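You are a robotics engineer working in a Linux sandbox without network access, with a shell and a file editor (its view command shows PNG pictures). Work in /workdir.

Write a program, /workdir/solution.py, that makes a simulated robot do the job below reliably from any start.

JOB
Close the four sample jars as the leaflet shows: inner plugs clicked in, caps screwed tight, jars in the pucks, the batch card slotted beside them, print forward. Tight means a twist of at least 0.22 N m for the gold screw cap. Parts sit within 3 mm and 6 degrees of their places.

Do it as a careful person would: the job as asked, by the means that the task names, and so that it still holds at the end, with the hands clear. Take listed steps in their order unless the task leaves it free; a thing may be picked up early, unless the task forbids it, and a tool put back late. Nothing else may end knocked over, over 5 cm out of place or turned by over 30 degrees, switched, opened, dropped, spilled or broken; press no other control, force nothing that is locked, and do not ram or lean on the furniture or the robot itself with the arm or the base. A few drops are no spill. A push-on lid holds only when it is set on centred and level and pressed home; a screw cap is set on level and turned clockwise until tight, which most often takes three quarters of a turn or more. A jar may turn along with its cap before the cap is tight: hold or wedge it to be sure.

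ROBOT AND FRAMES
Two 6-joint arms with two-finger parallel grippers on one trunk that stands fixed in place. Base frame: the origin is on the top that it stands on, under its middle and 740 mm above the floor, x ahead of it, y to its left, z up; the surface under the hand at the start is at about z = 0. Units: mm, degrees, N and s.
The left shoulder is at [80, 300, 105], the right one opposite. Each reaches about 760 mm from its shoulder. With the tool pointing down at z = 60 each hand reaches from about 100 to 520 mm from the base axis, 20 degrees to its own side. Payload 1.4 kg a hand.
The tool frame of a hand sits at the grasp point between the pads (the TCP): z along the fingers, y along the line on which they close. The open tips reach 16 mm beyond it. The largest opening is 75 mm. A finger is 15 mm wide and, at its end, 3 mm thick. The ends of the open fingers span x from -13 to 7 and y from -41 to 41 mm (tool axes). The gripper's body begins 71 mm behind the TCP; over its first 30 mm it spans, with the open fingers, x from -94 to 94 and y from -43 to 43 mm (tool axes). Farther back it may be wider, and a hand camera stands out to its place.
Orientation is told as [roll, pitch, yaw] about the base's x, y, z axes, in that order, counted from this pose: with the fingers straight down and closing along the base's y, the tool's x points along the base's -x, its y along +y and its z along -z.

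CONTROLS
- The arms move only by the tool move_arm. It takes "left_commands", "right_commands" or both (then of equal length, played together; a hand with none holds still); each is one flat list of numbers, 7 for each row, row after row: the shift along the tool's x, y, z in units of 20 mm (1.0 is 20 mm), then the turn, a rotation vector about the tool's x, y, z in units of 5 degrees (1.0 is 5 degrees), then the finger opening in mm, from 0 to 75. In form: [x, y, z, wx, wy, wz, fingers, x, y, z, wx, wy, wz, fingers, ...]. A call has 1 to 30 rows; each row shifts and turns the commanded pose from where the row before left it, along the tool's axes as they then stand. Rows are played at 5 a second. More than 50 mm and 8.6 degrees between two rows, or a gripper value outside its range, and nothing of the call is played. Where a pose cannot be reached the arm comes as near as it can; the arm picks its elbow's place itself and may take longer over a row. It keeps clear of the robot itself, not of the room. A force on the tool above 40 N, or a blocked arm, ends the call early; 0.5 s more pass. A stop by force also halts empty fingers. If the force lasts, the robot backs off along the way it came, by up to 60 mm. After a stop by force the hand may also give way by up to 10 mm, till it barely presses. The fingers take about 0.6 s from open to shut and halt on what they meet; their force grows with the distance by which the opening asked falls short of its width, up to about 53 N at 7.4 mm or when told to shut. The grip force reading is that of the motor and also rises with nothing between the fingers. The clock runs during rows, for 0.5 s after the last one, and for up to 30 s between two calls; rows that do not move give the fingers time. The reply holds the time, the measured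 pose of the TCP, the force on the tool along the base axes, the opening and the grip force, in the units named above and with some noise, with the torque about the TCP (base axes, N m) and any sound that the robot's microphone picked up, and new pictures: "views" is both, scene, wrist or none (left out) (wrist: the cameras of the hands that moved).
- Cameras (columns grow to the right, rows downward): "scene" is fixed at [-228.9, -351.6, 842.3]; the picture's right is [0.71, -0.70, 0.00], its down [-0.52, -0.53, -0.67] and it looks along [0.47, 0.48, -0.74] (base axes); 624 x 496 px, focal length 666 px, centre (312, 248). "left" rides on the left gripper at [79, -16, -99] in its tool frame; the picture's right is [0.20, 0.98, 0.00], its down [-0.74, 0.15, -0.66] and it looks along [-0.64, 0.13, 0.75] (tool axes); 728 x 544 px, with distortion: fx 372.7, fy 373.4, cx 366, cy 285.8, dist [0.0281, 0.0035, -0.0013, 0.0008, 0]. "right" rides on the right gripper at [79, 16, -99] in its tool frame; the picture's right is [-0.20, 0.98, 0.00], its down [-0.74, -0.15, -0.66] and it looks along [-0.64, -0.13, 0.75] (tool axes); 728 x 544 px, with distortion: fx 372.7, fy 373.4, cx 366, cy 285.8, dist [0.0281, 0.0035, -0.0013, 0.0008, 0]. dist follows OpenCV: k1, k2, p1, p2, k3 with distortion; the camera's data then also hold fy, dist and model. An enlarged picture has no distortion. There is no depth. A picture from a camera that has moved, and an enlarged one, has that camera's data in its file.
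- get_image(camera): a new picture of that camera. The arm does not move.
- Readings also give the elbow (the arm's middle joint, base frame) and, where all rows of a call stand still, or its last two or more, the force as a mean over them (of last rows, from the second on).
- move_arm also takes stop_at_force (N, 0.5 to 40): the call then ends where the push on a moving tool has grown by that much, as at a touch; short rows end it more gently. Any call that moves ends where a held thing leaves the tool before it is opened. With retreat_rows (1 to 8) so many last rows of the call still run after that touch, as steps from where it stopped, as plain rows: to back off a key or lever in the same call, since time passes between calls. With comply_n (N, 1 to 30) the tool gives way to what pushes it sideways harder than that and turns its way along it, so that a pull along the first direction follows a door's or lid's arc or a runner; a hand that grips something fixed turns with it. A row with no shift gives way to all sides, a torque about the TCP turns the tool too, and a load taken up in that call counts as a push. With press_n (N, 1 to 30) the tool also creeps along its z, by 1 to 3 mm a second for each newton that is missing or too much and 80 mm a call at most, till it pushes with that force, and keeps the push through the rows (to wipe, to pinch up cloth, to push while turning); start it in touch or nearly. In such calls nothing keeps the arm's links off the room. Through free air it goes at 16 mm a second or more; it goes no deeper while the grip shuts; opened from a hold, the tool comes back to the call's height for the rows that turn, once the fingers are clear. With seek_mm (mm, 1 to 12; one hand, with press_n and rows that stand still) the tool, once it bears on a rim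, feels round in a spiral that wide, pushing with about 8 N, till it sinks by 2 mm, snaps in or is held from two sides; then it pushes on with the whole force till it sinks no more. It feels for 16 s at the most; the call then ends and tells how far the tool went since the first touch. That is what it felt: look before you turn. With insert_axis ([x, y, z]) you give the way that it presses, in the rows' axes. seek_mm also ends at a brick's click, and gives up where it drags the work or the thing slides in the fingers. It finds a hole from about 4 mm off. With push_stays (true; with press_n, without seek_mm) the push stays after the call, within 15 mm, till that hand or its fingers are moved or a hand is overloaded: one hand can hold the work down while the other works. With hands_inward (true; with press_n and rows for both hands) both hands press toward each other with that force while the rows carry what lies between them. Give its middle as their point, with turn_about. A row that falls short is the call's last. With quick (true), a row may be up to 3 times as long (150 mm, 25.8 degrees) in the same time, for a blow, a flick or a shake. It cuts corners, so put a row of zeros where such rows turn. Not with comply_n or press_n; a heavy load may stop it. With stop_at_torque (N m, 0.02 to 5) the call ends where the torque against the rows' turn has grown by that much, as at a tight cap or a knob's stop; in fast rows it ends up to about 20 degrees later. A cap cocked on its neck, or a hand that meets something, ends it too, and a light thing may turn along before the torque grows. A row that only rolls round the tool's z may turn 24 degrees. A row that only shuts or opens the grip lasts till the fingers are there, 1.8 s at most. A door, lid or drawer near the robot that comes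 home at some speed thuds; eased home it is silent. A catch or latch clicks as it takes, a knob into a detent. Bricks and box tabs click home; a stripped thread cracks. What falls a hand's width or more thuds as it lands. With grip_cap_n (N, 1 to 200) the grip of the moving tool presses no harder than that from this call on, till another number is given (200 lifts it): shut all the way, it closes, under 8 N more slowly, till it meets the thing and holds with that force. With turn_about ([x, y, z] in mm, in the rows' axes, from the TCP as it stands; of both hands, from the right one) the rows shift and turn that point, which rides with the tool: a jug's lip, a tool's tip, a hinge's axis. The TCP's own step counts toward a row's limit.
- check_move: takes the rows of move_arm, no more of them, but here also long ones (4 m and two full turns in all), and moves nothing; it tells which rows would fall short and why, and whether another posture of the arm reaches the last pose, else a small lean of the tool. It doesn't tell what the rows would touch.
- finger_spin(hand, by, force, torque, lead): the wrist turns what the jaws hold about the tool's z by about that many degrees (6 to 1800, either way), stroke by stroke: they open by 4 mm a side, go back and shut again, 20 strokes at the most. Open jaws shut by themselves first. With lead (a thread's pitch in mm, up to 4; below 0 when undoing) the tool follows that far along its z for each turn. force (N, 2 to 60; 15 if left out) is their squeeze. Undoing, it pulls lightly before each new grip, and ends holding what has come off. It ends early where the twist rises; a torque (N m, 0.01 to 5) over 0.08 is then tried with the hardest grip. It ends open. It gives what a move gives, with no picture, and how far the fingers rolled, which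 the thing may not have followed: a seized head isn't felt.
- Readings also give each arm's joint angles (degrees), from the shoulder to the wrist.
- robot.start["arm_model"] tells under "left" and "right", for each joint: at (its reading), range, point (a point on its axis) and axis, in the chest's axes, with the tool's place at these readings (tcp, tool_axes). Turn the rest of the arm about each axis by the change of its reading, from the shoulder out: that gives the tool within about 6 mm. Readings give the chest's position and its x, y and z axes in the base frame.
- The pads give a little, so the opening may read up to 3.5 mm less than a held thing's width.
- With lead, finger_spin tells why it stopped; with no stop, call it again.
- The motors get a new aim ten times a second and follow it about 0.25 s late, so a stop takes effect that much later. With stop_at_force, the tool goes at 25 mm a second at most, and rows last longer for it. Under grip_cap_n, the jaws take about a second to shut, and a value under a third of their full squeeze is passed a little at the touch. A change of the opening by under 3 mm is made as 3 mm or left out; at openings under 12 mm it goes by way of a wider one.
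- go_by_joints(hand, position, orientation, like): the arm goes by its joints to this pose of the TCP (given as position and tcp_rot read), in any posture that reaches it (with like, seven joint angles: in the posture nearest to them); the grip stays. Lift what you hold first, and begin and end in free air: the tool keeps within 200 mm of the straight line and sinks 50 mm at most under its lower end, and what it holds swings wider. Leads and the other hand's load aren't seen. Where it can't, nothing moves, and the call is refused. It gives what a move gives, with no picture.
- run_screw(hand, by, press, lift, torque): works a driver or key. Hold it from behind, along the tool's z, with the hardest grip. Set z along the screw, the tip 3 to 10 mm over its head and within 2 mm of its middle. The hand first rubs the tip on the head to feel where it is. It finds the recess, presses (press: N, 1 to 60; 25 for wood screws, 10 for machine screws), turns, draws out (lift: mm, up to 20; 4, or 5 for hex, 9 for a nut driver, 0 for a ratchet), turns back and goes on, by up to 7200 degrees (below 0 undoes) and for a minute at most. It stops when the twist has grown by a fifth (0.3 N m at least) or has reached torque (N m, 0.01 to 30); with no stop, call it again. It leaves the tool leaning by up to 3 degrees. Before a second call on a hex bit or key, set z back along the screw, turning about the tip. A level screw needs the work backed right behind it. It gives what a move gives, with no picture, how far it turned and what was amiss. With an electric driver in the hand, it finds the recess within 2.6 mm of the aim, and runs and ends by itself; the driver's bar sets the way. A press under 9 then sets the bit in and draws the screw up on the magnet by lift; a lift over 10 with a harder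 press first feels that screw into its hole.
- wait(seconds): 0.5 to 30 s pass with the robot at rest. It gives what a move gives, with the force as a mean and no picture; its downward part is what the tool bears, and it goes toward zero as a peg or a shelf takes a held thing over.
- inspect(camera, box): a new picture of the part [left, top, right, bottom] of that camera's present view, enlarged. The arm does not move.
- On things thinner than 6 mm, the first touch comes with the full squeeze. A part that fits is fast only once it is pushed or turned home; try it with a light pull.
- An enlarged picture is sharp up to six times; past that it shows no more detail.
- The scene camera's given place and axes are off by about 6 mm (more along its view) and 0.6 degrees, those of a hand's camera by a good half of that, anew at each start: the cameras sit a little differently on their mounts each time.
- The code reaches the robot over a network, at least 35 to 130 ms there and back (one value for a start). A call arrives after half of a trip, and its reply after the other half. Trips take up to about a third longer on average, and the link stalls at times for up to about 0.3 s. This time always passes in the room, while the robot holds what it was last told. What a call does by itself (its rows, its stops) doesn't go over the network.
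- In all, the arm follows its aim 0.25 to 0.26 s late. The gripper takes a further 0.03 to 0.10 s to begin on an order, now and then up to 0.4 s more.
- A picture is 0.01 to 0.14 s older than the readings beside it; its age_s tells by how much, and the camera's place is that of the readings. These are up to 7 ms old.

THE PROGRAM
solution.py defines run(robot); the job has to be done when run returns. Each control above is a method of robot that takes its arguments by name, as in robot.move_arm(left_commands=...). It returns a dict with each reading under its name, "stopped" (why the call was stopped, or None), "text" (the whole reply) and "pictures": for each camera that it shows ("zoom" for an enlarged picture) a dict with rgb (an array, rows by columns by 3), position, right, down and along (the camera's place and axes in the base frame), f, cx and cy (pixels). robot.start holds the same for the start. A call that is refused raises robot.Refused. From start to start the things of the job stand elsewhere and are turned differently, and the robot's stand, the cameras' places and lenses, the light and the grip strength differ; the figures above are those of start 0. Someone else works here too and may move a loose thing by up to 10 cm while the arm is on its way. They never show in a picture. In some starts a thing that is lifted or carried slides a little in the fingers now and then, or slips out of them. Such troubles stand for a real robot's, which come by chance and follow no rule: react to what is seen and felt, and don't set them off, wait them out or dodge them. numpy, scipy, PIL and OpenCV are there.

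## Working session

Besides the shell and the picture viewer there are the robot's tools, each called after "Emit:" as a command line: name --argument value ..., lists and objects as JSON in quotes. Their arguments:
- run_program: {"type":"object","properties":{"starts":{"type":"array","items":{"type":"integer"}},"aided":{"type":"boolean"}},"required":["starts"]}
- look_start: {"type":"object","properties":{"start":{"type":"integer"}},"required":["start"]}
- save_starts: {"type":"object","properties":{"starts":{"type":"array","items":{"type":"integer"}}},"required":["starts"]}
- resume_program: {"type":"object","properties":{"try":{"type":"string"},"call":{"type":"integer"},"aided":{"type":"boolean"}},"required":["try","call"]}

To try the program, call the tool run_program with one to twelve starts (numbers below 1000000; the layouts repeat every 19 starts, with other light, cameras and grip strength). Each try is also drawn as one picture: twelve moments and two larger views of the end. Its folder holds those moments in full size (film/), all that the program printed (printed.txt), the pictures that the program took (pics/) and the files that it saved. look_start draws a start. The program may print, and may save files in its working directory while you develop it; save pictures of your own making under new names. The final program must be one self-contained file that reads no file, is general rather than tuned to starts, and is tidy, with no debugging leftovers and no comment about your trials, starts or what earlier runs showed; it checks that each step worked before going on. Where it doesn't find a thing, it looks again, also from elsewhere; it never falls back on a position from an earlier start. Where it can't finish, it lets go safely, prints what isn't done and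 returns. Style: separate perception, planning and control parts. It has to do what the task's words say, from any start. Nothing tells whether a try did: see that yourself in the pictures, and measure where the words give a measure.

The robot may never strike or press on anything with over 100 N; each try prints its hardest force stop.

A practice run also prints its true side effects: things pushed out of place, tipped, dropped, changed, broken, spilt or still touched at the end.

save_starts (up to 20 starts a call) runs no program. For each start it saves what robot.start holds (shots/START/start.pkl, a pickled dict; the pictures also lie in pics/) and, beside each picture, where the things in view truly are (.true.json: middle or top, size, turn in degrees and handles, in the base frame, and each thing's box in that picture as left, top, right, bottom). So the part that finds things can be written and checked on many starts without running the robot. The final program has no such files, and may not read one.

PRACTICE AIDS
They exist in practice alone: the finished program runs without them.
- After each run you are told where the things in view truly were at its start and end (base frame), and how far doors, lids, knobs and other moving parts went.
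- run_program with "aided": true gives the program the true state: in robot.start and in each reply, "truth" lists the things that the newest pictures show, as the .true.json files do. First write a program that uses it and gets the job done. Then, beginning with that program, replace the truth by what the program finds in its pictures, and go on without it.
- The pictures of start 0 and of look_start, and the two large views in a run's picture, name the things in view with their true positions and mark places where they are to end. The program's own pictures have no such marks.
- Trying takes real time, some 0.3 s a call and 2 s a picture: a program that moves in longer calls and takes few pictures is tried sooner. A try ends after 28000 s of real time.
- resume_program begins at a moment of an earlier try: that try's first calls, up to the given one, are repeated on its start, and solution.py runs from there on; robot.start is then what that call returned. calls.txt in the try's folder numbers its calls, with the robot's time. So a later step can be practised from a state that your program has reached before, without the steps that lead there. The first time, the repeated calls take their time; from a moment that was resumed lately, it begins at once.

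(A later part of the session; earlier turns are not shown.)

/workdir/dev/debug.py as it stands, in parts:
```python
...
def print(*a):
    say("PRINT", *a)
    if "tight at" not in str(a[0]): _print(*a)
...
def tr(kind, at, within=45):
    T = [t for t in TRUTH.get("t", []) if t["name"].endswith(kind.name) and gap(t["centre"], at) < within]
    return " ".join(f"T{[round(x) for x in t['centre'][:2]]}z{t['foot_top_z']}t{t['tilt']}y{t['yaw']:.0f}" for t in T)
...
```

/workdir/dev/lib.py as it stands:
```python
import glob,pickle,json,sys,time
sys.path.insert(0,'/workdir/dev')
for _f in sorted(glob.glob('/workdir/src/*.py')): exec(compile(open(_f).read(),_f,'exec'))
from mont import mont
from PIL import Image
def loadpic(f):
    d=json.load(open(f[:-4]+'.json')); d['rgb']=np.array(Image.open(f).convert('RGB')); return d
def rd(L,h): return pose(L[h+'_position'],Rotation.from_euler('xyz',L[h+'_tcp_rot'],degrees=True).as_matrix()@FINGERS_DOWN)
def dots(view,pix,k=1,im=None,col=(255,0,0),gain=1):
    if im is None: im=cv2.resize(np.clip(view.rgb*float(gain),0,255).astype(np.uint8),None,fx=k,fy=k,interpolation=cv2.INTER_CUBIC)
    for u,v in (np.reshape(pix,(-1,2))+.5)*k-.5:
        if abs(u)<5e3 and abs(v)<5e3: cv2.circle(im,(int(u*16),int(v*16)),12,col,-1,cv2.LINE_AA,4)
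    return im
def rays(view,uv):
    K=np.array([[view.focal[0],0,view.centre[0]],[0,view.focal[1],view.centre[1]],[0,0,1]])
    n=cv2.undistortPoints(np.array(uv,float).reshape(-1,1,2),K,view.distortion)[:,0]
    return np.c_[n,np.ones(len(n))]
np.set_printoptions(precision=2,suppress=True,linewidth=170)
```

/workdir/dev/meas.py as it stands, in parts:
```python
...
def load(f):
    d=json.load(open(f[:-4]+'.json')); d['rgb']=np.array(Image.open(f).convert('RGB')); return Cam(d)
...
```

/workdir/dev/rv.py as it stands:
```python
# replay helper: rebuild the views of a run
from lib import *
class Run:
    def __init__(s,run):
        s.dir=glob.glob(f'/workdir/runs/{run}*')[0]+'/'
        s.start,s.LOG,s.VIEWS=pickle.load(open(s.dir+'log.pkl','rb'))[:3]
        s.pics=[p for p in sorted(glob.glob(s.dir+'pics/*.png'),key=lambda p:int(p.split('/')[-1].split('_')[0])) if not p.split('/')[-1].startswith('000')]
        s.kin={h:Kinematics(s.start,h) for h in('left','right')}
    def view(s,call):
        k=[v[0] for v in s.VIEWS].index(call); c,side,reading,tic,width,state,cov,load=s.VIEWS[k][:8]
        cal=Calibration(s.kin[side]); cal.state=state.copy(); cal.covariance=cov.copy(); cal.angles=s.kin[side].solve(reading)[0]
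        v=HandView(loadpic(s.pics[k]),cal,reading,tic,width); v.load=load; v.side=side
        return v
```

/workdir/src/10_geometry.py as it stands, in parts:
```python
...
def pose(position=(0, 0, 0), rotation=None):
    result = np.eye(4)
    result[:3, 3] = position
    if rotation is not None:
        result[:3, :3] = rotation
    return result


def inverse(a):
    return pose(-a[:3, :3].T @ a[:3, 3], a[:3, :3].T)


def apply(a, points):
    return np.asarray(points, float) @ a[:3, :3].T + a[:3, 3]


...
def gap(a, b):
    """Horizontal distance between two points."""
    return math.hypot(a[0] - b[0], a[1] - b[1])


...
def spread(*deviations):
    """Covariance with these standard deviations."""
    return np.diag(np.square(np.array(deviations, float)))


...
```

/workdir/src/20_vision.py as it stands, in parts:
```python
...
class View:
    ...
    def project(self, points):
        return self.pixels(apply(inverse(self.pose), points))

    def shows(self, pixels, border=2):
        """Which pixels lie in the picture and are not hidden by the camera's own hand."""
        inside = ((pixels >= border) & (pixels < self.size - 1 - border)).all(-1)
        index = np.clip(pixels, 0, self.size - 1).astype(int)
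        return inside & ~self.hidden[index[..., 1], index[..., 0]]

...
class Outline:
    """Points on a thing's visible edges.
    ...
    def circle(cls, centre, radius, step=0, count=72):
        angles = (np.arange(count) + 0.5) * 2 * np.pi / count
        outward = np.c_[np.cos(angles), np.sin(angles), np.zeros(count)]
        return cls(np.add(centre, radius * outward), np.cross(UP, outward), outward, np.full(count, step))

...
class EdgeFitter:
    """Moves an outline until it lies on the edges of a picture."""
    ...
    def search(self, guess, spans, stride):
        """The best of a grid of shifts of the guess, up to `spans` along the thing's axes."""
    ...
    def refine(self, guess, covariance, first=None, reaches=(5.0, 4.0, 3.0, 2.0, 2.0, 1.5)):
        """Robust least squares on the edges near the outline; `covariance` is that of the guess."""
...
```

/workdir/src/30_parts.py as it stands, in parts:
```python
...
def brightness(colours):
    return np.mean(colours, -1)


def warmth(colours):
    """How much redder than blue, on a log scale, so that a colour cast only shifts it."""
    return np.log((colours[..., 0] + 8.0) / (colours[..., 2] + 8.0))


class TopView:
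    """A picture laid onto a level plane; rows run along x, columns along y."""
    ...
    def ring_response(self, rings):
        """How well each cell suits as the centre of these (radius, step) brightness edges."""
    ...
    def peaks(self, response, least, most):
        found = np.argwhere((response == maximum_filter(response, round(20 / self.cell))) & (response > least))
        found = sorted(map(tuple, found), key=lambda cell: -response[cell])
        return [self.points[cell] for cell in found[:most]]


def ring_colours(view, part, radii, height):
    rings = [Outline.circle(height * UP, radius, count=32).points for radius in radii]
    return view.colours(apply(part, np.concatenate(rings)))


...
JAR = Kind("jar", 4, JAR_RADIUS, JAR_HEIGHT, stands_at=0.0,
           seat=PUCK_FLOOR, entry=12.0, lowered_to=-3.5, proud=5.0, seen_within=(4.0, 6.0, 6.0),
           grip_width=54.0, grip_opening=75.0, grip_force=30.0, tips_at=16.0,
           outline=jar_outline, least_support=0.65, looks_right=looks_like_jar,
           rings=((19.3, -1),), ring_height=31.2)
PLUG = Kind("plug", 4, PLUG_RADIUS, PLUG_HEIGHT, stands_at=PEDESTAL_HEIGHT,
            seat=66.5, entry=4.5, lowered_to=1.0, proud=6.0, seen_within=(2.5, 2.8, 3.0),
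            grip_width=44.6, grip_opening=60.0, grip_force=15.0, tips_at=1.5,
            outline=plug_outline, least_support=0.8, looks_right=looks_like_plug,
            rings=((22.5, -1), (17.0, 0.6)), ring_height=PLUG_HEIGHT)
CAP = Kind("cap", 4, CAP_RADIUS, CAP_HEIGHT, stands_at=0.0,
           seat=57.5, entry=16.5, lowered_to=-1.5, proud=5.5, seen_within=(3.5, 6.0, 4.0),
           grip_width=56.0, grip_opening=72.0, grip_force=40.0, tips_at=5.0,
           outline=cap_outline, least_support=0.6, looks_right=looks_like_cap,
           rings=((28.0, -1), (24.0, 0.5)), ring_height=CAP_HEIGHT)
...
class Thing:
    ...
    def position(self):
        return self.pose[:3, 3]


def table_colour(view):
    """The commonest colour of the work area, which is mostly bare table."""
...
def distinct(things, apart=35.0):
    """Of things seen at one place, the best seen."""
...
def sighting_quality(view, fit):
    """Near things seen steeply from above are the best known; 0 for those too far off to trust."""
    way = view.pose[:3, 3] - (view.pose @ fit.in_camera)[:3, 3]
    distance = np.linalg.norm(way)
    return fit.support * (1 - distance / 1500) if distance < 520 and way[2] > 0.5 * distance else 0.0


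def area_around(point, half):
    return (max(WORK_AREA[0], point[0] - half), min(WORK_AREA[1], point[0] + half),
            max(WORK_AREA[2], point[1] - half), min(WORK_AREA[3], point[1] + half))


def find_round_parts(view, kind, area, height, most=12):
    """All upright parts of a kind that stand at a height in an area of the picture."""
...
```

```bash
cd /workdir && sed -n 179,236p runs/026_start8/dev.txt | grep REFUSED | sed 's/right cap//; s/grip \[[^]]*\]//; s/\[[0-9]* #/#/' | cut -c1-330 | head -30; python3 -c "
import pickle
s=pickle.load(open('shots/8/start.pkl','rb')); print(s['arm_model']['right'])"; sed -n 1,27p runs/026_start6/dev.txt | cut -c1-300; sed -n 62,72p runs/026_start6/dev.txt | cut -c1-300
```

```text
#510] REFUSED  [ 171.4 -336.3    0. ] -> [379.4 -37.2  57.5] merit 1.0 lean -2  heading -45 right hand would fall short: row 7, 8, 9, 10, 11 (row 7: the arm would meet the robot's body; short by 29.0 mm and 1.0 degrees; no clear posture reaches the last pose from here; it does with the tool 
#511] REFUSED  [ 171.4 -336.3    0. ] -> [379.4 -37.2  57.5] merit 1.0 lean -20  heading -60 right hand would fall short: row 7, 8, 9, 10, 11, 12 (row 7: the arm would meet the robot's body; short by 4.0 mm and 2.0 degrees; no clear posture reaches the last pose from here; it does with the to
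#512] REFUSED  [ 171.4 -336.3    0. ] -> [379.4 -37.2  57.5] merit 0.7 lean 5  heading -45 right hand would fall short: row 8, 9, 10, 11, 12 (row 8: the arm would meet the robot's body; short by 28.0 mm and 0.0 degrees; no clear posture reaches the last pose from here; it does with the tool
#513] REFUSED  [ 171.4 -336.3    0. ] -> [379.4 -37.2  57.5] merit 0.2 lean 12  heading 45 right hand would fall short: row 11, 12, 13, 14, 15 (row 11: the arm would meet the robot's body; short by 17.0 mm and 0.0 degrees; no clear posture reaches the last pose from here; it does with the t
#514] REFUSED  [ 171.4 -336.3    0. ] -> [379.4 -37.2  57.5] merit -0.3 lean -30  heading -60 right hand would fall short: row 5, 6, 7, 8, 9, 10 (row 5: joint 4 at its end (1 is at the shoulder); short by 10.0 mm and 7.0 degrees; no clear posture reaches the last pose from here; it does with t
#515] REFUSED  [ 171.4 -336.3    0. ] -> [379.4 -37.2  57.5] merit -0.9 lean 5  heading 45 right hand would fall short: row 13, 14, 15, 16, 17 (row 13: the arm would meet the robot's body; short by 14.0 mm and 0.0 degrees; no clear posture reaches the last pose from here; it does with the t
#516] REFUSED  [ 171.4 -336.3    0. ] -> [379.4 -37.2  57.5] merit -0.9 lean -2  heading 60 right hand would fall short: row 14, 15, 16, 17, 18, 19 (row 14: the arm would meet the robot's body; short by 6.0 mm and 6.0 degrees; no clear posture reaches the last pose from here; it does with th
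#517] REFUSED  [ 171.4 -336.3    0. ] -> [379.4 -37.2  57.5] merit -1.0 lean -10  heading 60 right hand would fall short: row 16, 17, 18, 19, 20, 21 (row 16: the arm would meet the robot's body; short by 5.0 mm and 6.0 degrees; no clear posture reaches the last pose from here; it does with th
#518] REFUSED  [ 171.4 -336.3    0. ] -> [ 310. -300.    0.] merit 2.4 lean -2  heading -45 right hand would fall short: row 7, 8, 9, 10, 11 (row 7: the arm would meet the robot's body; short by 29.0 mm and 1.0 degrees; no clear posture reaches the last pose from here; it does with the tool 
#519] REFUSED  [ 171.4 -336.3    0. ] -> [ 310. -300.    0.] merit 2.4 lean -20  heading -60 right hand would fall short: row 7, 8, 9, 10, 11, 12 (row 7: the arm would meet the robot's body; short by 4.0 mm and 2.0 degrees; no clear posture reaches the last pose from here; it does with the to
#520] REFUSED  [ 171.4 -336.3    0. ] -> [ 310. -300.    0.] merit 1.4 lean 12  heading 45 right hand would fall short: row 11, 12, 13, 14, 15 (row 11: the arm would meet the robot's body; short by 17.0 mm and 0.0 degrees; no clear posture reaches the last pose from here; it does with the t
#521] REFUSED  [ 171.4 -336.3    0. ] -> [ 310. -300.    0.] merit 1.1 lean -30  heading -60 right hand would fall short: row 5, 6, 7, 8, 9, 10 (row 5: joint 4 at its end (1 is at the shoulder); short by 10.0 mm and 7.0 degrees; no clear posture reaches the last pose from here; it does with t
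#522] REFUSED  [ 171.4 -336.3    0. ] -> [ 310. -300.    0.] merit 1.0 lean 5  heading -45 right hand would fall short: row 8, 9, 10, 11, 12 (row 8: the arm would meet the robot's body; short by 28.0 mm and 0.0 degrees; no clear posture reaches the last pose from here; it does with the tool
#523] REFUSED  [ 171.4 -336.3    0. ] -> [ 310. -300.    0.] merit 0.4 lean -2  heading 60 right hand would fall short: row 14, 15, 16, 17, 18, 19 (row 14: the arm would meet the robot's body; short by 6.0 mm and 6.0 degrees; no clear posture reaches the last pose from here; it does with th
#524] REFUSED  [ 171.4 -336.3    0. ] -> [ 310. -300.    0.] merit 0.3 lean -10  heading 60 right hand would fall short: row 16, 17, 18, 19, 20, 21 (row 16: the arm would meet the robot's body; short by 5.0 mm and 6.0 degrees; no clear posture reaches the last pose from here; it does with th
#525] REFUSED  [ 171.4 -336.3    0. ] -> [ 310. -300.    0.] merit 0.1 lean -10  heading -60 right hand would fall short: row 6, 7, 8, 9, 10, 11 (row 6: the arm would meet the robot's body; short by 8.0 mm and 3.0 degrees; no clear posture reaches the last pose from here; it does with the too
#526] REFUSED  [ 171.4 -336.3    0. ] -> [ 310. -300.    0.] merit -0.7 lean 5  heading 45 right hand would fall short: row 13, 14, 15, 16, 17 (row 13: the arm would meet the robot's body; short by 14.0 mm and 0.0 degrees; no clear posture reaches the last pose from here; it does with the t
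#527] REFUSED  [ 171.4 -336.3    0. ] -> [ 310. -300.    0.] merit -1.3 lean -30  heading -75 right hand would fall short: row 6, 7, 8, 9, 10, 11 (row 6: the arm would meet the robot's body; short by 12.0 mm and 14.0 degrees; no clear posture reaches the last pose from here; it does with the t
#528] REFUSED  [ 171.4 -336.3    0. ] -> [ 310. -300.    0.] merit -1.6 lean -10  heading -45 right hand would fall short: row 7, 8, 9, 10, 11 (row 7: the arm would meet the robot's body; short by 26.0 mm and 4.0 degrees; no clear posture reaches the last pose from here; it does with the tool 
#529] REFUSED  [ 171.4 -336.3    0. ] -> [ 310. -300.    0.] merit -1.7 lean -20  heading 75 right hand would fall short: row 9, 10, 11, 12, 13 (row 9: the arm would meet the robot's body; short by 6.0 mm and 11.0 degrees; no clear posture reaches the last pose from here; it does with the too
#530] REFUSED  [ 171.4 -336.3    0. ] -> [ 250. -140.    0.] merit 3.3 lean -20  heading -60 right hand would fall short: row 7, 8, 9, 10, 11, 12 (row 7: the arm would meet the robot's body; short by 4.0 mm and 2.0 degrees; no clear posture reaches the last pose from here; it does with the to
#531] REFUSED  [ 171.4 -336.3    0. ] -> [ 250. -140.    0.] merit 3.1 lean -2  heading -45 right hand would fall short: row 7, 8, 9, 10, 11 (row 7: the arm would meet the robot's body; short by 29.0 mm and 1.0 degrees; no clear posture reaches the last pose from here; it does with the tool 
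#532] REFUSED  [ 171.4 -336.3    0. ] -> [ 250. -140.    0.] merit 1.9 lean 5  heading -45 right hand would fall short: row 8, 9, 10, 11, 12 (row 8: the arm would meet the robot's body; short by 28.0 mm and 0.0 degrees; no clear posture reaches the last pose from here; it does with the tool
#533] REFUSED  [ 171.4 -336.3    0. ] -> [ 250. -140.    0.] merit 1.4 lean 12  heading 45 right hand would fall short: row 11, 12, 13, 14, 15 (row 11: the arm would meet the robot's body; short by 17.0 mm and 0.0 degrees; no clear posture reaches the last pose from here; it does with the t
#534] REFUSED  [ 171.4 -336.3    0. ] -> [ 250. -140.    0.] merit 1.3 lean -30  heading -60 right hand would fall short: row 5, 6, 7, 8, 9, 10 (row 5: joint 4 at its end (1 is at the shoulder); short by 10.0 mm and 7.0 degrees; no clear posture reaches the last pose from here; it does with t
#535] REFUSED  [ 171.4 -336.3    0. ] -> [ 250. -140.    0.] merit 1.2 lean -10  heading 60 right hand would fall short: row 16, 17, 18, 19, 20, 21 (row 16: the arm would meet the robot's body; short by 5.0 mm and 6.0 degrees; no clear posture reaches the last pose from here; it does with th
#536] REFUSED  [ 171.4 -336.3    0. ] -> [ 250. -140.    0.] merit 1.1 lean -2  heading 60 right hand would fall short: row 14, 15, 16, 17, 18, 19 (row 14: the arm would meet the robot's body; short by 6.0 mm and 6.0 degrees; no clear posture reaches the last pose from here; it does with th
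#537] REFUSED  [ 171.4 -336.3    0. ] -> [ 250. -140.    0.] merit 1.0 lean -10  heading -60 right hand would fall short: row 6, 7, 8, 9, 10, 11 (row 6: the arm would meet the robot's body; short by 8.0 mm and 3.0 degrees; no clear posture reaches the last pose from here; it does with the too
#538] REFUSED  [ 171.4 -336.3    0. ] -> [ 250. -140.    0.] merit 0.2 lean 5  heading 45 right hand would fall short: row 13, 14, 15, 16, 17 (row 13: the arm would meet the robot's body; short by 14.0 mm and 0.0 degrees; no clear posture reaches the last pose from here; it does with the t
#539] REFUSED  [ 171.4 -336.3    0. ] -> [ 250. -140.    0.] merit -0.7 lean -10  heading -45 right hand would fall short: row 7, 8, 9, 10, 11 (row 7: the arm would meet the robot's body; short by 26.0 mm and 4.0 degrees; no clear posture reaches the last pose from here; it does with the tool 
{'at': [0.3, 26.29, 0.0, 73.56, 81.79, 89.81, 0.44], 'range': [[-148.0, 173.0], [-88.0, 118.0], [0.0, 0.0], [2.0, 175.0], [-88.0, 88.0], [2.0, 178.0], [-118.0, 118.0]], 'point': [[60.0, -300.0, -40.9], [80.0, -299.9, 0.0], [80.0, -299.9, 0.0], [196.9, -299.3, 236.7], [448.6, -297.9, 253.9], [485.9, -297.8, 178.8], [445.4, -297.9, 144.7]], 'axis': [[0.0, 0.0, 1.0], [-0.0052, 1.0, 0.0], [0.0, 0.0, 0.0], [-0.0052, 1.0, 0.0], [-0.0052, 1.0, 0.0], [-0.9996, -0.0052, 0.0287], [-0.0287, 0.0032, -0.9996]], 'slides': [False, False, False, False, False, False, False], 'tcp': [397.7, -297.3, 15.0], 'tool_axes': [[-0.9996, 0.0025, 0.0287], [0.0026, 1.0, 0.0032], [-0.0287, 0.0032, -0.9996]]}
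[7 #3] acquire True [424.7 336. ] [-0.  -0.1 -0.2 -1.2  0.9 -0.4]
[24 #7] acquire True [424.7 336. ] [ 0.  -0.3 -0.3 -4.2  1.5  0. ]
[40 #11]  take_in R0.91/641 [3, 4, 3, 0]
[46 #13]  take_in R0.98/161 [3, 4, 2, 0]
[50 #15]  take_in r0.00/0 [3, 4, 1, 0]
[54 #17]  take_in R0.94/245 [2, 4, 1, 0]
[59 #19]  take_in R0.94/350 [2, 4, 0, 0]
[64 #21]  take_in R0.89/509 [2, 2, 0, 0]
[70 #23]  take_in R0.92/364 [2, 0, 0, 0]
[74 #25]  take_in R0.85/598 [2, 0, 0, 0]
[84 #28]  take_in R0.78/128 [2, 0, 0, 0]
[89 #30]  take_in R0.65/486 [2, 0, 0, 0]
[94 #32]  take_in r1.00/11 [2, 0, 0, 0]
[98 #34]  take_in r1.00/45 [2, 0, 0, 0]
[103 #36]  take_in r0.00/0 [2, 0, 0, 0]
[107 #38]  take_in r0.00/0 [2, 0, 0, 0]
[112 #40]  take_in r0.00/0 [2, 0, 0, 0]
[115 #42]  take_in r0.00/0 [2, 0, 0, 0]
[115 #42] things cap(228,135,0) cap(207,1,0) cap(122,181,0) cap(307,19,0) card(420,-53,12) jar(302,211,0) jar(351,323,0) plug(288,555,20) plug(349,531,20) plug(311,618,20) plug(374,593,20)
[115 #42] == the jar of puck 1 real 132
[119 #44] PLAN left jar [302.1 211.1   0. ] -> [428.9 461.9  30. ] merit 12.8 lean 12 grip [-3.5  0.  33.9] heading 0 
[124 #46]   confirm jar True 0.93/124 R0.94/464 [302.5 211.    0. ] moved [ 0.3 -0.   0. ] T[302, 211]z[0.0, 41.0]t0y-10
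[126 #48]   confirm jar True 0.95/126 R0.87/334 [302.5 211.    0. ] moved [ 0.1 -0.1  0. ] T[302, 211]z[0.0, 41.0]t0y-10
[130 #51]   grip w 52.6 30.9
[130 #51]   tips at 13.4
[136 #55]   held 0.75/97 [0.2 0.5 0.2 0.  0.3 0. ] R0.84/136 w 52.6 at [431.  459.3  75.9] t1 T[422, 464]z[54.0, 96.0]t1y64
[137 #57]   held 0.86/113 [ 0.3 -0.  -0.2 -0.1 -0.1  0. ] R0.81/112 w 52.6 at [430.5 459.3  64.9] t1 T[422, 464]z[43.0, 85.0]t1y64
[263 #168]  take_in R0.88/426 [1, 0, 0, 0]
[263 #168] things cap(228,135,0) cap(207,2,0) cap(122,181,0) cap(306,19,0) card(420,-53,12) jar(204,434,0) plug(288,555,20) plug(349,531,20) plug(311,618,20) plug(374,593,20)
[263 #169] PLAN left jar [204.1 433.6   0. ] -> [423.3 294.   30. ] merit 12.1 lean 12 grip [-3.5  0.  33.9] heading -30 
[268 #171]   confirm jar True 0.91/120 R0.80/140 [204.3 433.4   0. ] moved [ 0.2 -0.2  0. ] T[197, 430]z[0.0, 41.0]t0y-33
[269 #173]   confirm jar True 0.95/126 R0.73/70 [204.8 433.2   0. ] moved [ 0.4 -0.2  0. ] T[197, 430]z[0.0, 41.0]t0y-33
[274 #177]   grip w 52.6 28.1
[274 #177]   tips at 15.7
[280 #181]   held 0.94/124 [-0.3  0.8  0.5  0.3  0.  -0. ] R0.74/131 w 52.6 at [422.4 296.7  81.6] t0 T[419, 301]z[61.0, 102.0]t0y-106
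[281 #183]   held 0.88/116 [-0.   0.  -0.   0.   0.1  0. ] R0.72/109 w 52.6 at [422.2 293.4  67.9] t0 T[419, 297]z[47.0, 88.0]t0y-106
[284 #185]   down [-0.1  0.2 -0.2 -0.   0.  -0.1] [1.3, 0.4, 2.4]
[287 #188]   seated jar 0.92/122 R0.84/166 [-0.  -0.5  0.3  0.1 -0.1 -0. ] T[420, 297]z[30.0, 71.0]t0y-106
```

```bash
cd /workdir && sed -n 72,100p runs/026_start6/dev.txt | cut -c1-200; cd dev; python3 - <<'E'
from rv import *
R=Run('026_start6')
ims=[]
for c in (19,21,23,166,168):
    v=R.view(c); ims.append(v.rgb)
    print(c,[(t.position,round(t.quality,2)) for t in find_round_parts(v,JAR,area_around(v.pose[:3,3],450.),0.)])
import inspect; print(inspect.getsource(mont))
im=np.vstack([np.hstack(ims[:2]),np.hstack([ims[2],ims[4]])]); Image.fromarray(im).save('/workdir/v/a.png')
E
```

```text
[287 #188]   seated jar 0.92/122 R0.84/166 [-0.  -0.5  0.3  0.1 -0.1 -0. ] T[420, 297]z[30.0, 71.0]t0y-106
[287 #188] == the jar of puck 4 real 348
[291 #190]  take_in R0.87/374 [1, 0, 0, 0]
[296 #192]  take_in R0.97/151 [1, 0, 0, 0]
[301 #194]  take_in r0.00/0 [1, 0, 0, 0]
[305 #196]  take_in R0.87/150 [1, 0, 0, 0]
[310 #198]  take_in R0.87/163 [1, 0, 0, 0]
[314 #200]  take_in R0.88/295 [1, 0, 0, 0]
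[320 #202]  take_in R0.81/130 [1, 0, 0, 0]
[324 #204]  take_in R0.86/298 [1, 0, 0, 0]
[335 #207]  take_in R0.88/116 [1, 0, 0, 0]
[339 #209]  take_in R0.80/301 [1, 0, 0, 0]
[344 #211]  take_in r1.00/11 [1, 0, 0, 0]
[349 #213]  take_in r1.00/41 [1, 0, 0, 0]
[353 #215]  take_in r0.00/0 [1, 0, 0, 0]
[357 #217]  take_in r0.00/0 [1, 0, 0, 0]
[362 #219]  take_in r0.00/0 [1, 0, 0, 0]
[365 #221]  take_in r0.00/0 [1, 0, 0, 0]
[365 #221] things cap(206,2,0) cap(228,135,0) cap(122,182,0) cap(306,19,0) card(419,-53,12) plug(288,555,20) plug(349,531,20) plug(311,618,20) plug(374,593,20)
[375 #224]  take_in R0.90/282 [1, 0, 0, 0]
[380 #226]  take_in r1.00/13 [1, 0, 0, 0]
[384 #228]  take_in r0.00/0 [1, 0, 0, 0]
[388 #230]  take_in R0.80/110 [1, 0, 0, 0]
[392 #232]  take_in R0.86/223 [0, 0, 0, 0]
[392 #232] things cap(122,182,0) cap(227,135,0) cap(206,2,0) cap(306,18,0) card(419,-53,12) jar(170,284,0) plug(288,555,20) plug(349,531,20) plug(311,618,20) plug(374,593,20)
[392 #233] PLAN left jar [170.4 284.    0. ] -> [420.5 210.   30. ] merit 8.0 lean -20 grip [ 3.2  0.  35.4] heading -60 
[396 #235]   confirm jar True 0.63/74 r0.65/28 [169.2 285.    0. ] moved [-1.2  1.   0. ] T[167, 280]z[0.0, 41.0]t0y-165
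[398 #237]   confirm jar True 0.79/93 r0.00/0 [169.3 284.6   0. ] moved [ 0.2 -0.4  0. ] T[167, 280]z[0.0, 41.0]t0y-165
[405 #243]   grip w 52.6 30.5
19 []
21 [(array([351.14, 324.16,   0.  ]), np.float64(0.71))]
23 [(array([350.85, 324.25,   0.  ]), np.float64(0.73))]
166 []
168 [(array([204.14, 433.95,   0.  ]), np.float64(0.57))]
def mont(files, out, cols=3, scale=1.0, labels=None):
    ims=[Image.open(f).convert('RGB') if isinstance(f,str) else (Image.fromarray(f) if not isinstance(f,Image.Image) else f) for f in files]
    w=int(max(i.width for i in ims)*scale); h=int(max(i.height for i in ims)*scale)
    rows=(len(ims)+cols-1)//cols
    M=Image.new('RGB',(w*cols,h*rows))
    for k,i in enumerate(ims):
        i=i.resize((int(i.width*scale),int(i.height*scale)),Image.LANCZOS)
        d=ImageDraw.Draw(i); 
        lab=labels[k] if labels else (files[k][-30:] if isinstance(files[k],str) else str(k))
        d.text((3,3),lab,fill=(255,0,0))
        M.paste(i,((k%cols)*w,(k//cols)*h))
    M.save(out)
```

View /workdir/v/a.png

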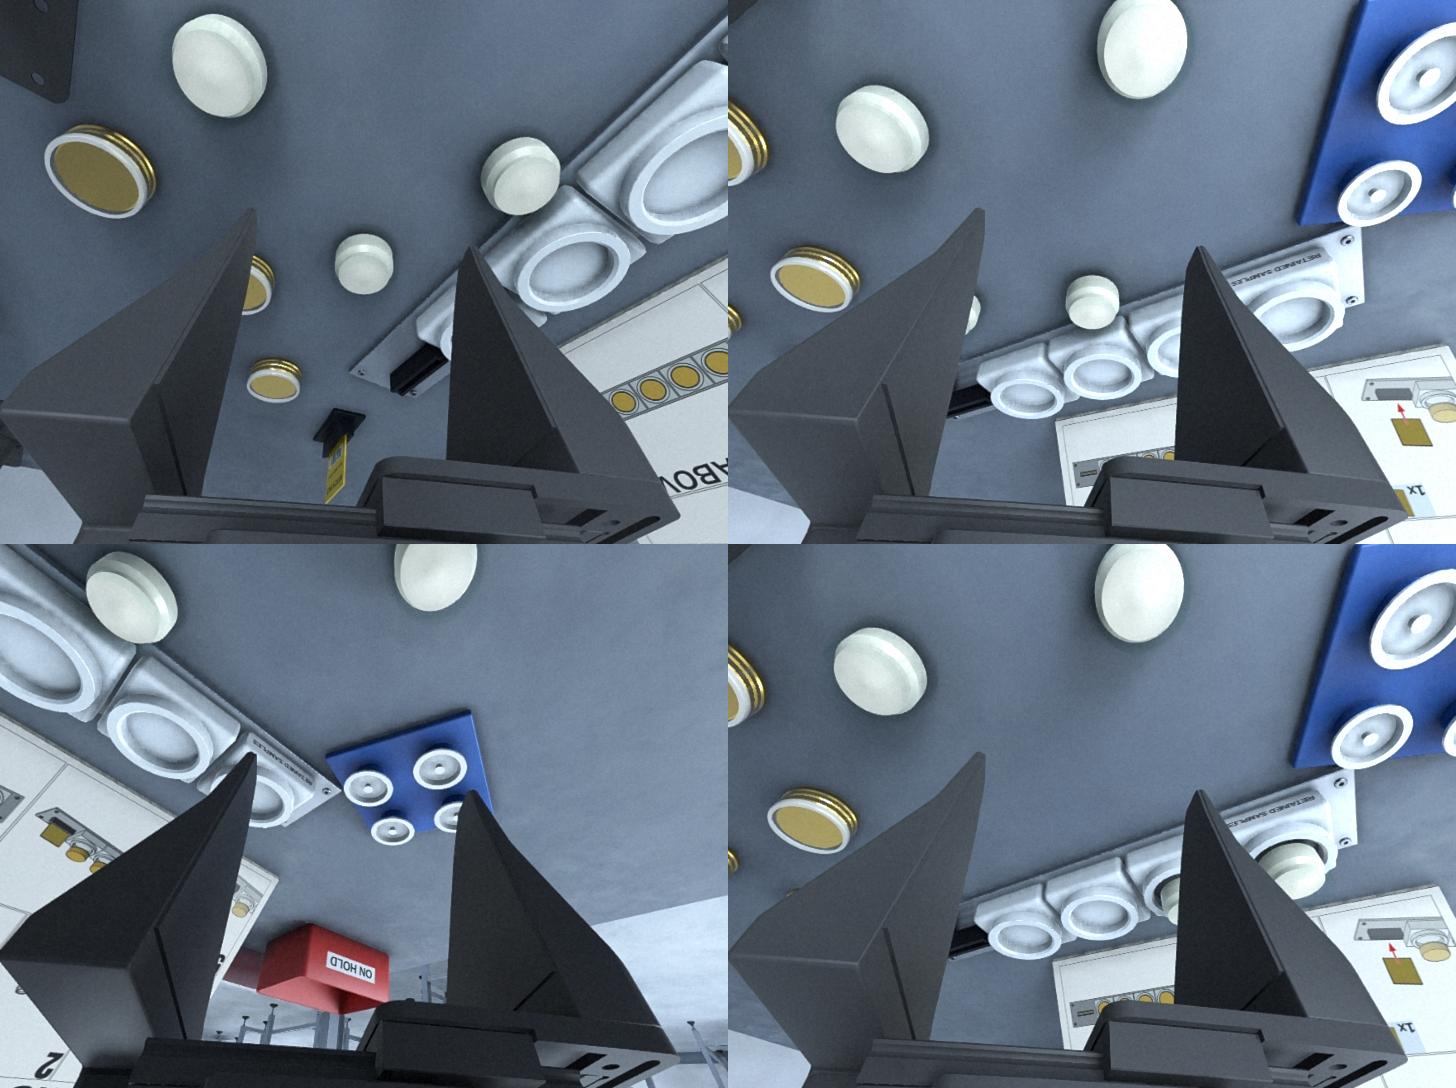

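```bash
cd /workdir/dev; cat > t_jar.py <<'E'
from rv import *
def diag(v,kind,height=0.):
    table=table_colour(v); top=TopView(v,height+kind.ring_height,area_around(v.pose[:3,3],450.))
    resp=top.ring_response(kind.rings)
    for p in top.peaks(resp,0.08,12):
        cell=np.unravel_index(np.argmin(np.linalg.norm(top.points-p,axis=2)),resp.shape)
        guess=inverse(v.pose)@pose([p[0],p[1],height])
        fit=EdgeFitter(v,kind.outline).refine(guess,spread(3,3,1.0,.4,.4,.01),reaches=(4.,3.,2.,1.5))
        f=v.pose@fit.in_camera; cream=ring_colours(v,f,(6,11,16),31.5)
        if len(cream)<5: continue
        l=brightness(cream)
        print('  ',p[:2],f'resp {resp[cell]:.2f} ->',f[:3,3],f'sup {fit.support:.2f}/{fit.count} q {sighting_quality(v,fit):.2f} looks {kind.looks_right(v,f,table)} w {np.median(warmth(cream))-warmth(table):.2f} b {np.median(l)/brightness(table):.2f} p10 {np.percentile(l,10)/np.median(l):.2f}')
if __name__=='__main__':
    R=Run(sys.argv[1])
    for c in map(int,sys.argv[2:]):
        print(c); diag(R.view(c),JAR)
E
python3 t_jar.py 026_start6 19 21 23 168; cat t_find.py | head -50
```

```text
19
   [426.   292.74] resp 0.69 -> [427.18 294.59   0.01] sup 0.41/57 q 0.32 looks True w 0.11 b 2.05 p10 0.87
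   [294.   226.74] resp 0.69 -> [292.44 228.3    2.69] sup 0.46/62 q 0.37 looks True w 0.24 b 2.11 p10 0.90
   [171.   289.74] resp 0.65 -> [170.05 290.29   4.15] sup 0.26/34 q 0.22 looks True w 0.26 b 2.24 p10 0.94
   [337.5  328.74] resp 0.62 -> [336.6  329.16  -0.03] sup 0.44/60 q 0.36 looks True w 0.24 b 2.18 p10 0.76
   [429.   376.74] resp 0.48 -> [428.94 376.56   0.34] sup 0.37/45 q 0.29 looks True w 0.11 b 2.18 p10 0.89
   [393.   318.24] resp 0.47 -> [393.86 319.01  -0.43] sup 0.26/35 q 0.20 looks True w 0.11 b 2.07 p10 0.84
   [370.5  115.74] resp 0.45 -> [372.51 115.91  -0.5 ] sup 0.26/37 q 0.20 looks False w 0.04 b 1.23 p10 0.89
   [370.5  127.74] resp 0.40 -> [371.7  124.57  -0.49] sup 0.23/32 q 0.17 looks False w 0.04 b 1.22 p10 0.86
   [390.   360.24] resp 0.39 -> [387.57 359.43   1.68] sup 0.31/43 q 0.25 looks True w 0.11 b 1.77 p10 0.73
   [387.   195.24] resp 0.37 -> [387.52 194.56  -0.  ] sup 0.41/38 q 0.32 looks True w 0.11 b 1.81 p10 0.81
   [294.    66.24] resp 0.36 -> [293.22  63.9   -1.45] sup 0.36/50 q 0.26 looks False w 0.56 b 1.50 p10 0.54
   [390.   399.24] resp 0.35 -> [388.91 399.36   0.66] sup 0.27/31 q 0.22 looks True w 0.11 b 2.19 p10 0.82
21
   [169.5 297.9] resp 0.72 -> [168.74 300.73   2.71] sup 0.40/54 q 0.32 looks True w 0.24 b 1.94 p10 0.93
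   [205.5 434.4] resp 0.70 -> [204.3  434.15   5.12] sup 0.61/54 q 0.51 looks True w 0.25 b 2.09 p10 0.95
   [334.5 335.4] resp 0.61 -> [334.1  335.33   0.14] sup 0.37/51 q 0.29 looks True w 0.23 b 1.94 p10 0.80
   [352.5 323.4] resp 0.60 -> [351.14 324.16   0.76] sup 0.91/127 q 0.71 looks True w 0.24 b 1.96 p10 0.98
   [399.  318.9] resp 0.56 -> [399.79 317.62  -0.73] sup 0.35/48 q 0.26 looks True w 0.11 b 1.87 p10 0.88
   [394.5 234.9] resp 0.52 -> [393.92 234.81   0.61] sup 0.39/54 q 0.29 looks True w 0.10 b 1.81 p10 0.90
   [430.5 291.9] resp 0.52 -> [429.46 294.7    0.42] sup 0.35/49 q 0.26 looks False w 0.10 b 1.85 p10 0.88
   [381.  255.9] resp 0.48 -> [380.88 255.88  -0.94] sup 0.41/57 q 0.31 looks False w 0.10 b 1.58 p10 0.68
   [390.  278.4] resp 0.44 -> [393.39 276.61  -0.45] sup 0.34/47 q 0.25 looks False w 0.10 b 1.61 p10 0.76
   [436.5 464.4] resp 0.42 -> [434.69 465.65   1.25] sup 0.42/44 q 0.31 looks True w 0.12 b 1.98 p10 0.82
   [408.  498.9] resp 0.40 -> [402.49 497.25   4.23] sup 0.20/28 q 0.15 looks True w 0.25 b 2.10 p10 0.94
   [415.5 215.4] resp 0.40 -> [416.05 214.76   1.76] sup 0.34/47 q 0.24 looks False w 0.10 b 1.78 p10 0.94
23
   [430.5  379.37] resp 0.68 -> [427.79 380.     1.38] sup 0.39/54 q 0.29 looks False w 0.08 b 1.57 p10 0.88
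   [337.5  329.87] resp 0.59 -> [336.52 329.34   1.21] sup 0.32/40 q 0.25 looks True w 0.21 b 1.63 p10 0.76
   [352.5  323.87] resp 0.59 -> [350.85 324.25   0.6 ] sup 0.93/129 q 0.73 looks True w 0.23 b 1.63 p10 0.96
   [204.   434.87] resp 0.53 -> [203.96 433.81   2.58] sup 0.65/37 q 0.53 looks True w 0.23 b 1.69 p10 0.94
   [429.   295.37] resp 0.52 -> [426.28 297.38   0.82] sup 0.42/55 q 0.32 looks False w 0.08 b 1.52 p10 0.85
   [394.5  317.87] resp 0.46 -> [395.95 318.45  -0.92] sup 0.22/31 q 0.17 looks False w 0.08 b 1.57 p10 0.83
   [391.5  400.37] resp 0.46 -> [390.73 399.56   0.6 ] sup 0.26/36 q 0.20 looks False w 0.09 b 1.58 p10 0.84
   [381.   496.37] resp 0.46 -> [382.28 496.93  -1.04] sup 0.35/48 q 0.26 looks False w 0.08 b 1.42 p10 0.70
   [400.5  494.87] resp 0.43 -> [402.11 495.51  -0.83] sup 0.23/32 q 0.17 looks True w 0.11 b 1.68 p10 0.91
   [558.   557.87] resp 0.38 -> [559.79 556.87  -0.32] sup 0.30/40 q 0.20 looks True w 0.18 b 1.63 p10 0.93
   [429.   359.87] resp 0.37 -> [426.83 360.7   -0.01] sup 0.32/44 q 0.24 looks False w 0.08 b 1.61 p10 0.86
   [312.   611.87] resp 0.37 -> [309.   609.72   0.67] sup 0.40/33 q 0.30 looks True w 0.10 b 1.53 p10 0.85
168
   [169.5 298.9] resp 0.72 -> [169.29 300.86   2.65] sup 0.41/56 q 0.34 looks True w 0.24 b 1.93 p10 0.94
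   [205.5 433.9] resp 0.70 -> [204.14 433.95   3.5 ] sup 0.68/65 q 0.57 looks True w 0.26 b 2.08 p10 0.95
   [397.5 318.4] resp 0.51 -> [395.44 318.24   0.81] sup 0.29/40 q 0.22 looks True w 0.10 b 1.88 p10 0.90
   [396.  234.4] resp 0.50 -> [392.74 236.16   1.29] sup 0.29/41 q 0.22 looks True w 0.10 b 1.80 p10 0.91
   [430.5 292.9] resp 0.50 -> [429.74 293.79   0.1 ] sup 0.35/49 q 0.26 looks True w 0.10 b 1.82 p10 0.86
   [379.5 255.4] resp 0.44 -> [379.7  254.26  -0.82] sup 0.36/50 q 0.27 looks False w 0.09 b 1.56 p10 0.62
   [406.5 498.4] resp 0.42 -> [400.97 497.34   3.56] sup 0.22/31 q 0.17 looks True w 0.21 b 2.14 p10 0.92
   [391.5 361.9] resp 0.41 -> [394.91 360.22  -0.55] sup 0.35/48 q 0.26 looks False w 0.10 b 1.64 p10 0.73
   [384.  340.9] resp 0.39 -> [383.04 342.4    0.24] sup 0.30/42 q 0.23 looks False w 0.10 b 1.63 p10 0.54
   [417.  220.9] resp 0.39 -> [416.92 218.88   0.69] sup 0.31/44 q 0.23 looks False w 0.10 b 1.77 p10 0.92
   [385.5 195.4] resp 0.37 -> [389.03 194.77  -0.4 ] sup 0.36/50 q 0.26 looks False w 0.10 b 1.65 p10 0.84
   [429.  207.4] resp 0.37 -> [425.96 212.1    0.61] sup 0.49/69 q 0.35 looks False w 0.10 b 1.75 p10 0.86
exec(open('dev/lib.py').read())
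cam=sys.argv[1]
for s in range(19):
    st=pickle.load(open(f'shots/{s}/start.pkl','rb')); v=View(st['pictures'][cam]); T=json.load(open(f'shots/{s}/pics/000_{cam}.true.json'))['things']
    t0=time.time(); out=f'{s:2d} '
    if cam=='scene':
        r=find_rack(v); out+='rack '+(f'{r.position[:2].round()} {bearing(r.pose[:3,0]):.1f} {r.support:.2f}' if r else 'none')
    for k,n in((JAR,'sample jar'),(PLUG,'white inner plug'),(CAP,'gold screw cap')):
        tr=[t for t in T if t['name']==n]; F=find_round_parts(v,k,WORK_AREA)
        d=[min(gap(f.position,t['centre']) for t in tr) for f in F]
        out+=f' | {k.name} {sum("box" in t for t in tr)}: '+' '.join(f'{x:.0f}/{f.support:.2f}' for x,f in zip(d,F))
    c=find_card(v,WORK_AREA); t=[t for t in T if t['name']=='batch card'][0]
    out+=f" | card {'box' in t} "+(f'{gap(c.position,t["centre"]):.0f} {wrapped(bearing(c.pose[:3,0])-t["yaw"]-90):.0f} {c.support:.2f}' if c else 'none')
    print(out,f'{time.time()-t0:.1f}s')
```

```bash
cd /workdir/dev; cat t_map.py; ls ../runs; nproc
```

```text
exec(open('dev/lib.py').read())
import os
NAMES={'jar':'sample jar','plug':'white inner plug','cap':'gold screw cap'}
def views(d):
    if os.path.exists(d+'/views.pkl'): rack,states,M=pickle.load(open(d+'/views.pkl','rb'))
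    st,log=pickle.load(open(d+'/log.pkl','rb')); C={h:Calibration(Kinematics(st,h)) for h in('left','right')}
    if not os.path.exists(d+'/views.pkl'):
        M={}; rack=None; states={}
        for h in C:
            v=View(st['pictures'][h]); T=inverse(v.told_pose)@rd(st,h); o=fingers_outline(st[h+'_width']); F=EdgeFitter(v,lambda e:o)
            M[h]=F.refine(T,spread(4,4,4,.3,.3,.3),first=F.search(T,(9,9,9),1.0)).in_camera; ok=False
            for hh,lk,L,pic,tr in log:
                if hh!=h: continue
                C[h].moved_to(rd(L,h)); v=HandView(pic,C[h],rd(L,h),M[h],L[h+'_width'])
                f=v.measure(rack_outline,rack,(.5,.5,.5,.2,.2,.2)) if ok else find_rack(v)
                if f is None or not f.good(.65,120): continue
                if rack is None: rack=levelled(v.pose@f.in_camera,0)
                ok=True; v.trust(f,rack,(.15,.15,.25,.1,.1,.05))
            if h=='left': rack=C[h].take_out_base_shift()@rack
            C[h].state[Calibration.PLAY]=0; states[h]=(C[h].state,C[h].covariance,ok)
        pickle.dump((rack,states,M),open(d+'/views.pkl','wb'))
    for h in C: C[h].state,C[h].covariance,_=states[h]
    T={}
    for l in log:
        for t in l[4]: T[t['name'],tuple(t['centre'])]=t
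    return rack,[(h,lk,HandView(pic,C[h],rd(L,h),M[h],L[h+'_width'])) for h,lk,L,pic,tr in log if states[h][2]],list(T.values())
if __name__=='__main__':
  for d in sys.argv[1:]:
    rack,V,T=views(d); print(d,rack[:2,3]); t0=time.time()
    for k in (JAR,PLUG,CAP):
        tr=[t for t in T if t['name']==NAMES[k.name]]; hits=[[] for t in tr]; false=[]
        for i,(h,lk,v) in enumerate(V):
            for f in find_round_parts(v,k,WORK_AREA):
                dd=[gap(f.position,t['centre']) for t in tr]; j=np.argmin(dd)
                if dd[j]<20: hits[j].append(f'{i}:{dd[j]:.0f}/{f.support*100:.0f}'+('' if abs(f.position[2]-tr[j]['foot_top_z'][0])<8 else 'Z'))
                else: false.append(f'{i}:{f.position[0]:.0f},{f.position[1]:.0f}/{f.support*100:.0f}')
        print(' ',k.name,' | '.join(' '.join(x) for x in hits),' FALSE',' '.join(false))
    t=[t for t in T if t['name']=='batch card'][0]
    print('  card',[f'{i}:{gap(c.position,t["centre"]):.0f} {(bearing(c.pose[:3,0])-t["yaw"])%180-90:.0f} {c.support:.2f}' for i,(h,lk,v) in enumerate(V) for c in [find_card(v,WORK_AREA)] if c],f'{time.time()-t0:.0f}s')
002_start14
003_start0
004_start14
005_start14
006_start0
006_start1
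006_start15
006_start2
006_start6
006_start8
007_start10
007_start15
007_start2
007_start7
008_start14
009_start14
010_start14
011_start14
012_start14
013_start0
013_start10
014_start2
015_start2
016_start14
017_start14
018_start14
019_start14
020_start14
021_start0
022_start0
023_start14
024_start2
024_start8
025_start7
026_start16
026_start21
026_start6
026_start8
2
```

```bash
cd /workdir/dev; cat > t_survey.py <<'E'
# detection rates in the first survey of runs: python3 t_survey.py kinds run...
from rv import *
import re
def truth(n):
    T={}
    for f in glob.glob(f'../shots/{n%19}/**/*.true.json',recursive=True):
        for t in json.load(open(f))['things']: T[(t['name'],tuple(t['centre'][:2]))]=t
    return list(T.values())
def survey_calls(R):
    out=[]
    for l in open(R.dir+'dev.txt'):
        if '== the jar' in l: break
        if 'take_in' in l: out.append(int(re.search(r'#(\d+)',l).group(1)))
    return out
if __name__=='__main__':
  for run in sys.argv[2:]:
    R=Run(run); n=int(R.dir.split('start')[-1][:-1]); T=truth(n); V=[R.view(c) for c in survey_calls(R)]; print(run,len(V))
    for k in (JAR,PLUG,CAP):
        if k.name[0] not in sys.argv[1]: continue
        t0=time.time(); tr=[t for t in T if t['name'].endswith(k.name)]; hits=[[] for t in tr]; false=[]
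        for i,v in enumerate(V):
            F=[f for h in {k.stands_at,0.} for f in find_round_parts(v,k,area_around(v.pose[:3,3],450.),h)]; got=set()
            for f in distinct(F):
                dd=[gap(f.position,t['centre']) for t in tr]; j=np.argmin(dd)
                if dd[j]<33: hits[j].append(f'{i}:{f.quality*100:.0f}'+('' if abs(f.position[2]-tr[j]['foot_top_z'][0])<8 else 'Z')); got.add(j)
                else: false.append(f'{i}:{f.position[0]:.0f},{f.position[1]:.0f}/{f.quality*100:.0f}')
            for j,t in enumerate(tr):
                p=pose([*t['centre'][:2],k.stands_at]); pts=apply(p,Outline.circle([0,0,k.ring_height],k.radius).points); way=v.pose[:3,3]-p[:3,3]
                if j not in got and v.shows(v.project(pts)).mean()>.8 and np.linalg.norm(way)<500 and way[2]>.52*np.linalg.norm(way): hits[j].append(f'({i})')
        print(' ',k.name,' | '.join(' '.join(x) for x in hits),' FALSE',' '.join(false),f'{(time.time()-t0)/len(V):.2f}s')
E
python3 t_survey.py jpc 026_start6 026_start8 026_start16 026_start21 025 024_start8
```

```text
026_start6 16
  jar  | 0:72 3:74 (4) 5:71 6:73 | (4) (5) | 3:74 (4) 9:60  FALSE  0.25s
  plug 6:74 7:70 | 5:69 6:78 7:74 | 6:74 7:72 | 5:76 6:77 7:75  FALSE  0.43s
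  cap 4:68 9:43 (10) | 1:76 2:70 3:72 9:56 10:48 11:64 | 2:73 3:78 5:53 (9) (10) | 0:59 1:66 2:60 3:63 4:53 8:49 9:55 10:46 11:51  FALSE  0.21s
026_start8 14
  jar 2:66 (3) 4:64 9:70 10:71 11:73 | 2:73 3:72 5:70 9:68 10:70 | 2:63 3:67 10:74 11:76 | 1:62 2:71 9:67 10:72 11:75 13:70  FALSE  0.28s
  plug 4:85 5:83 | 4:83 5:79 | 4:84 5:82 | 3:81 4:83 5:80  FALSE  0.48s
  cap 1:54 2:53 10:83 12:70 | 13:78 | 1:53 2:55 10:68 11:79 12:67 13:60 | 11:75 12:72 13:74  FALSE  0.15s
026_start16 13
  jar 2:75 (3) 5:69 9:68 10:70 | 1:69 2:71 3:72 4:69 9:69 | 1:68 2:67 9:73 10:73 | 0:67 1:64 8:69 9:71 10:69 11:72 12:69  FALSE  0.18s
  plug 3:82 4:83 5:80 | 3:83 4:81 5:78 9:69 | 3:80 4:83 | 3:82 4:81 9:68  FALSE  0.38s
  cap 1:52 2:60 3:49 11:72 12:55 | 12:75 | 8:62 11:54 12:68  FALSE 8:310,-202/79 11:311,-202/71 12:308,-200/57 0.16s
026_start21 14
  jar 2:73 (3) 5:69 9:69 10:71 | 0:67 1:68 2:70 3:70 4:68 8:71 9:69 11:72 12:65 | 1:70 2:70 3:73 9:70 10:73 11:75 | 1:66 9:73 10:73 11:74 12:73 13:68  FALSE  0.24s
  plug 3:83 4:83 5:80 | 2:80 3:82 4:81 5:77 9:69 | 3:81 4:82 | 2:66 3:81 4:80 9:68  FALSE  0.34s
  cap 1:55 2:54 10:78 11:75 12:68 | 13:68 | 11:71 12:54 | 1:50 2:56 3:50 11:71 (12) 13:66  FALSE  0.18sTraceback (most recent call last):
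  File "/workdir/dev/t_survey.py", line 17, in <module>
    R=Run(run); n=int(R.dir.split('start')[-1][:-1]); T=truth(n); V=[R.view(c) for c in survey_calls(R)]; print(run,len(V))
  File "/workdir/dev/rv.py", line 6, in __init__
    s.start,s.LOG,s.VIEWS=pickle.load(open(s.dir+'log.pkl','rb'))[:3]
                                      ~~~~^^^^^^^^^^^^^^^^^^^^^^
FileNotFoundError: [Errno 2] No such file or directory: '/workdir/runs/025_start7/log.pkl'
```

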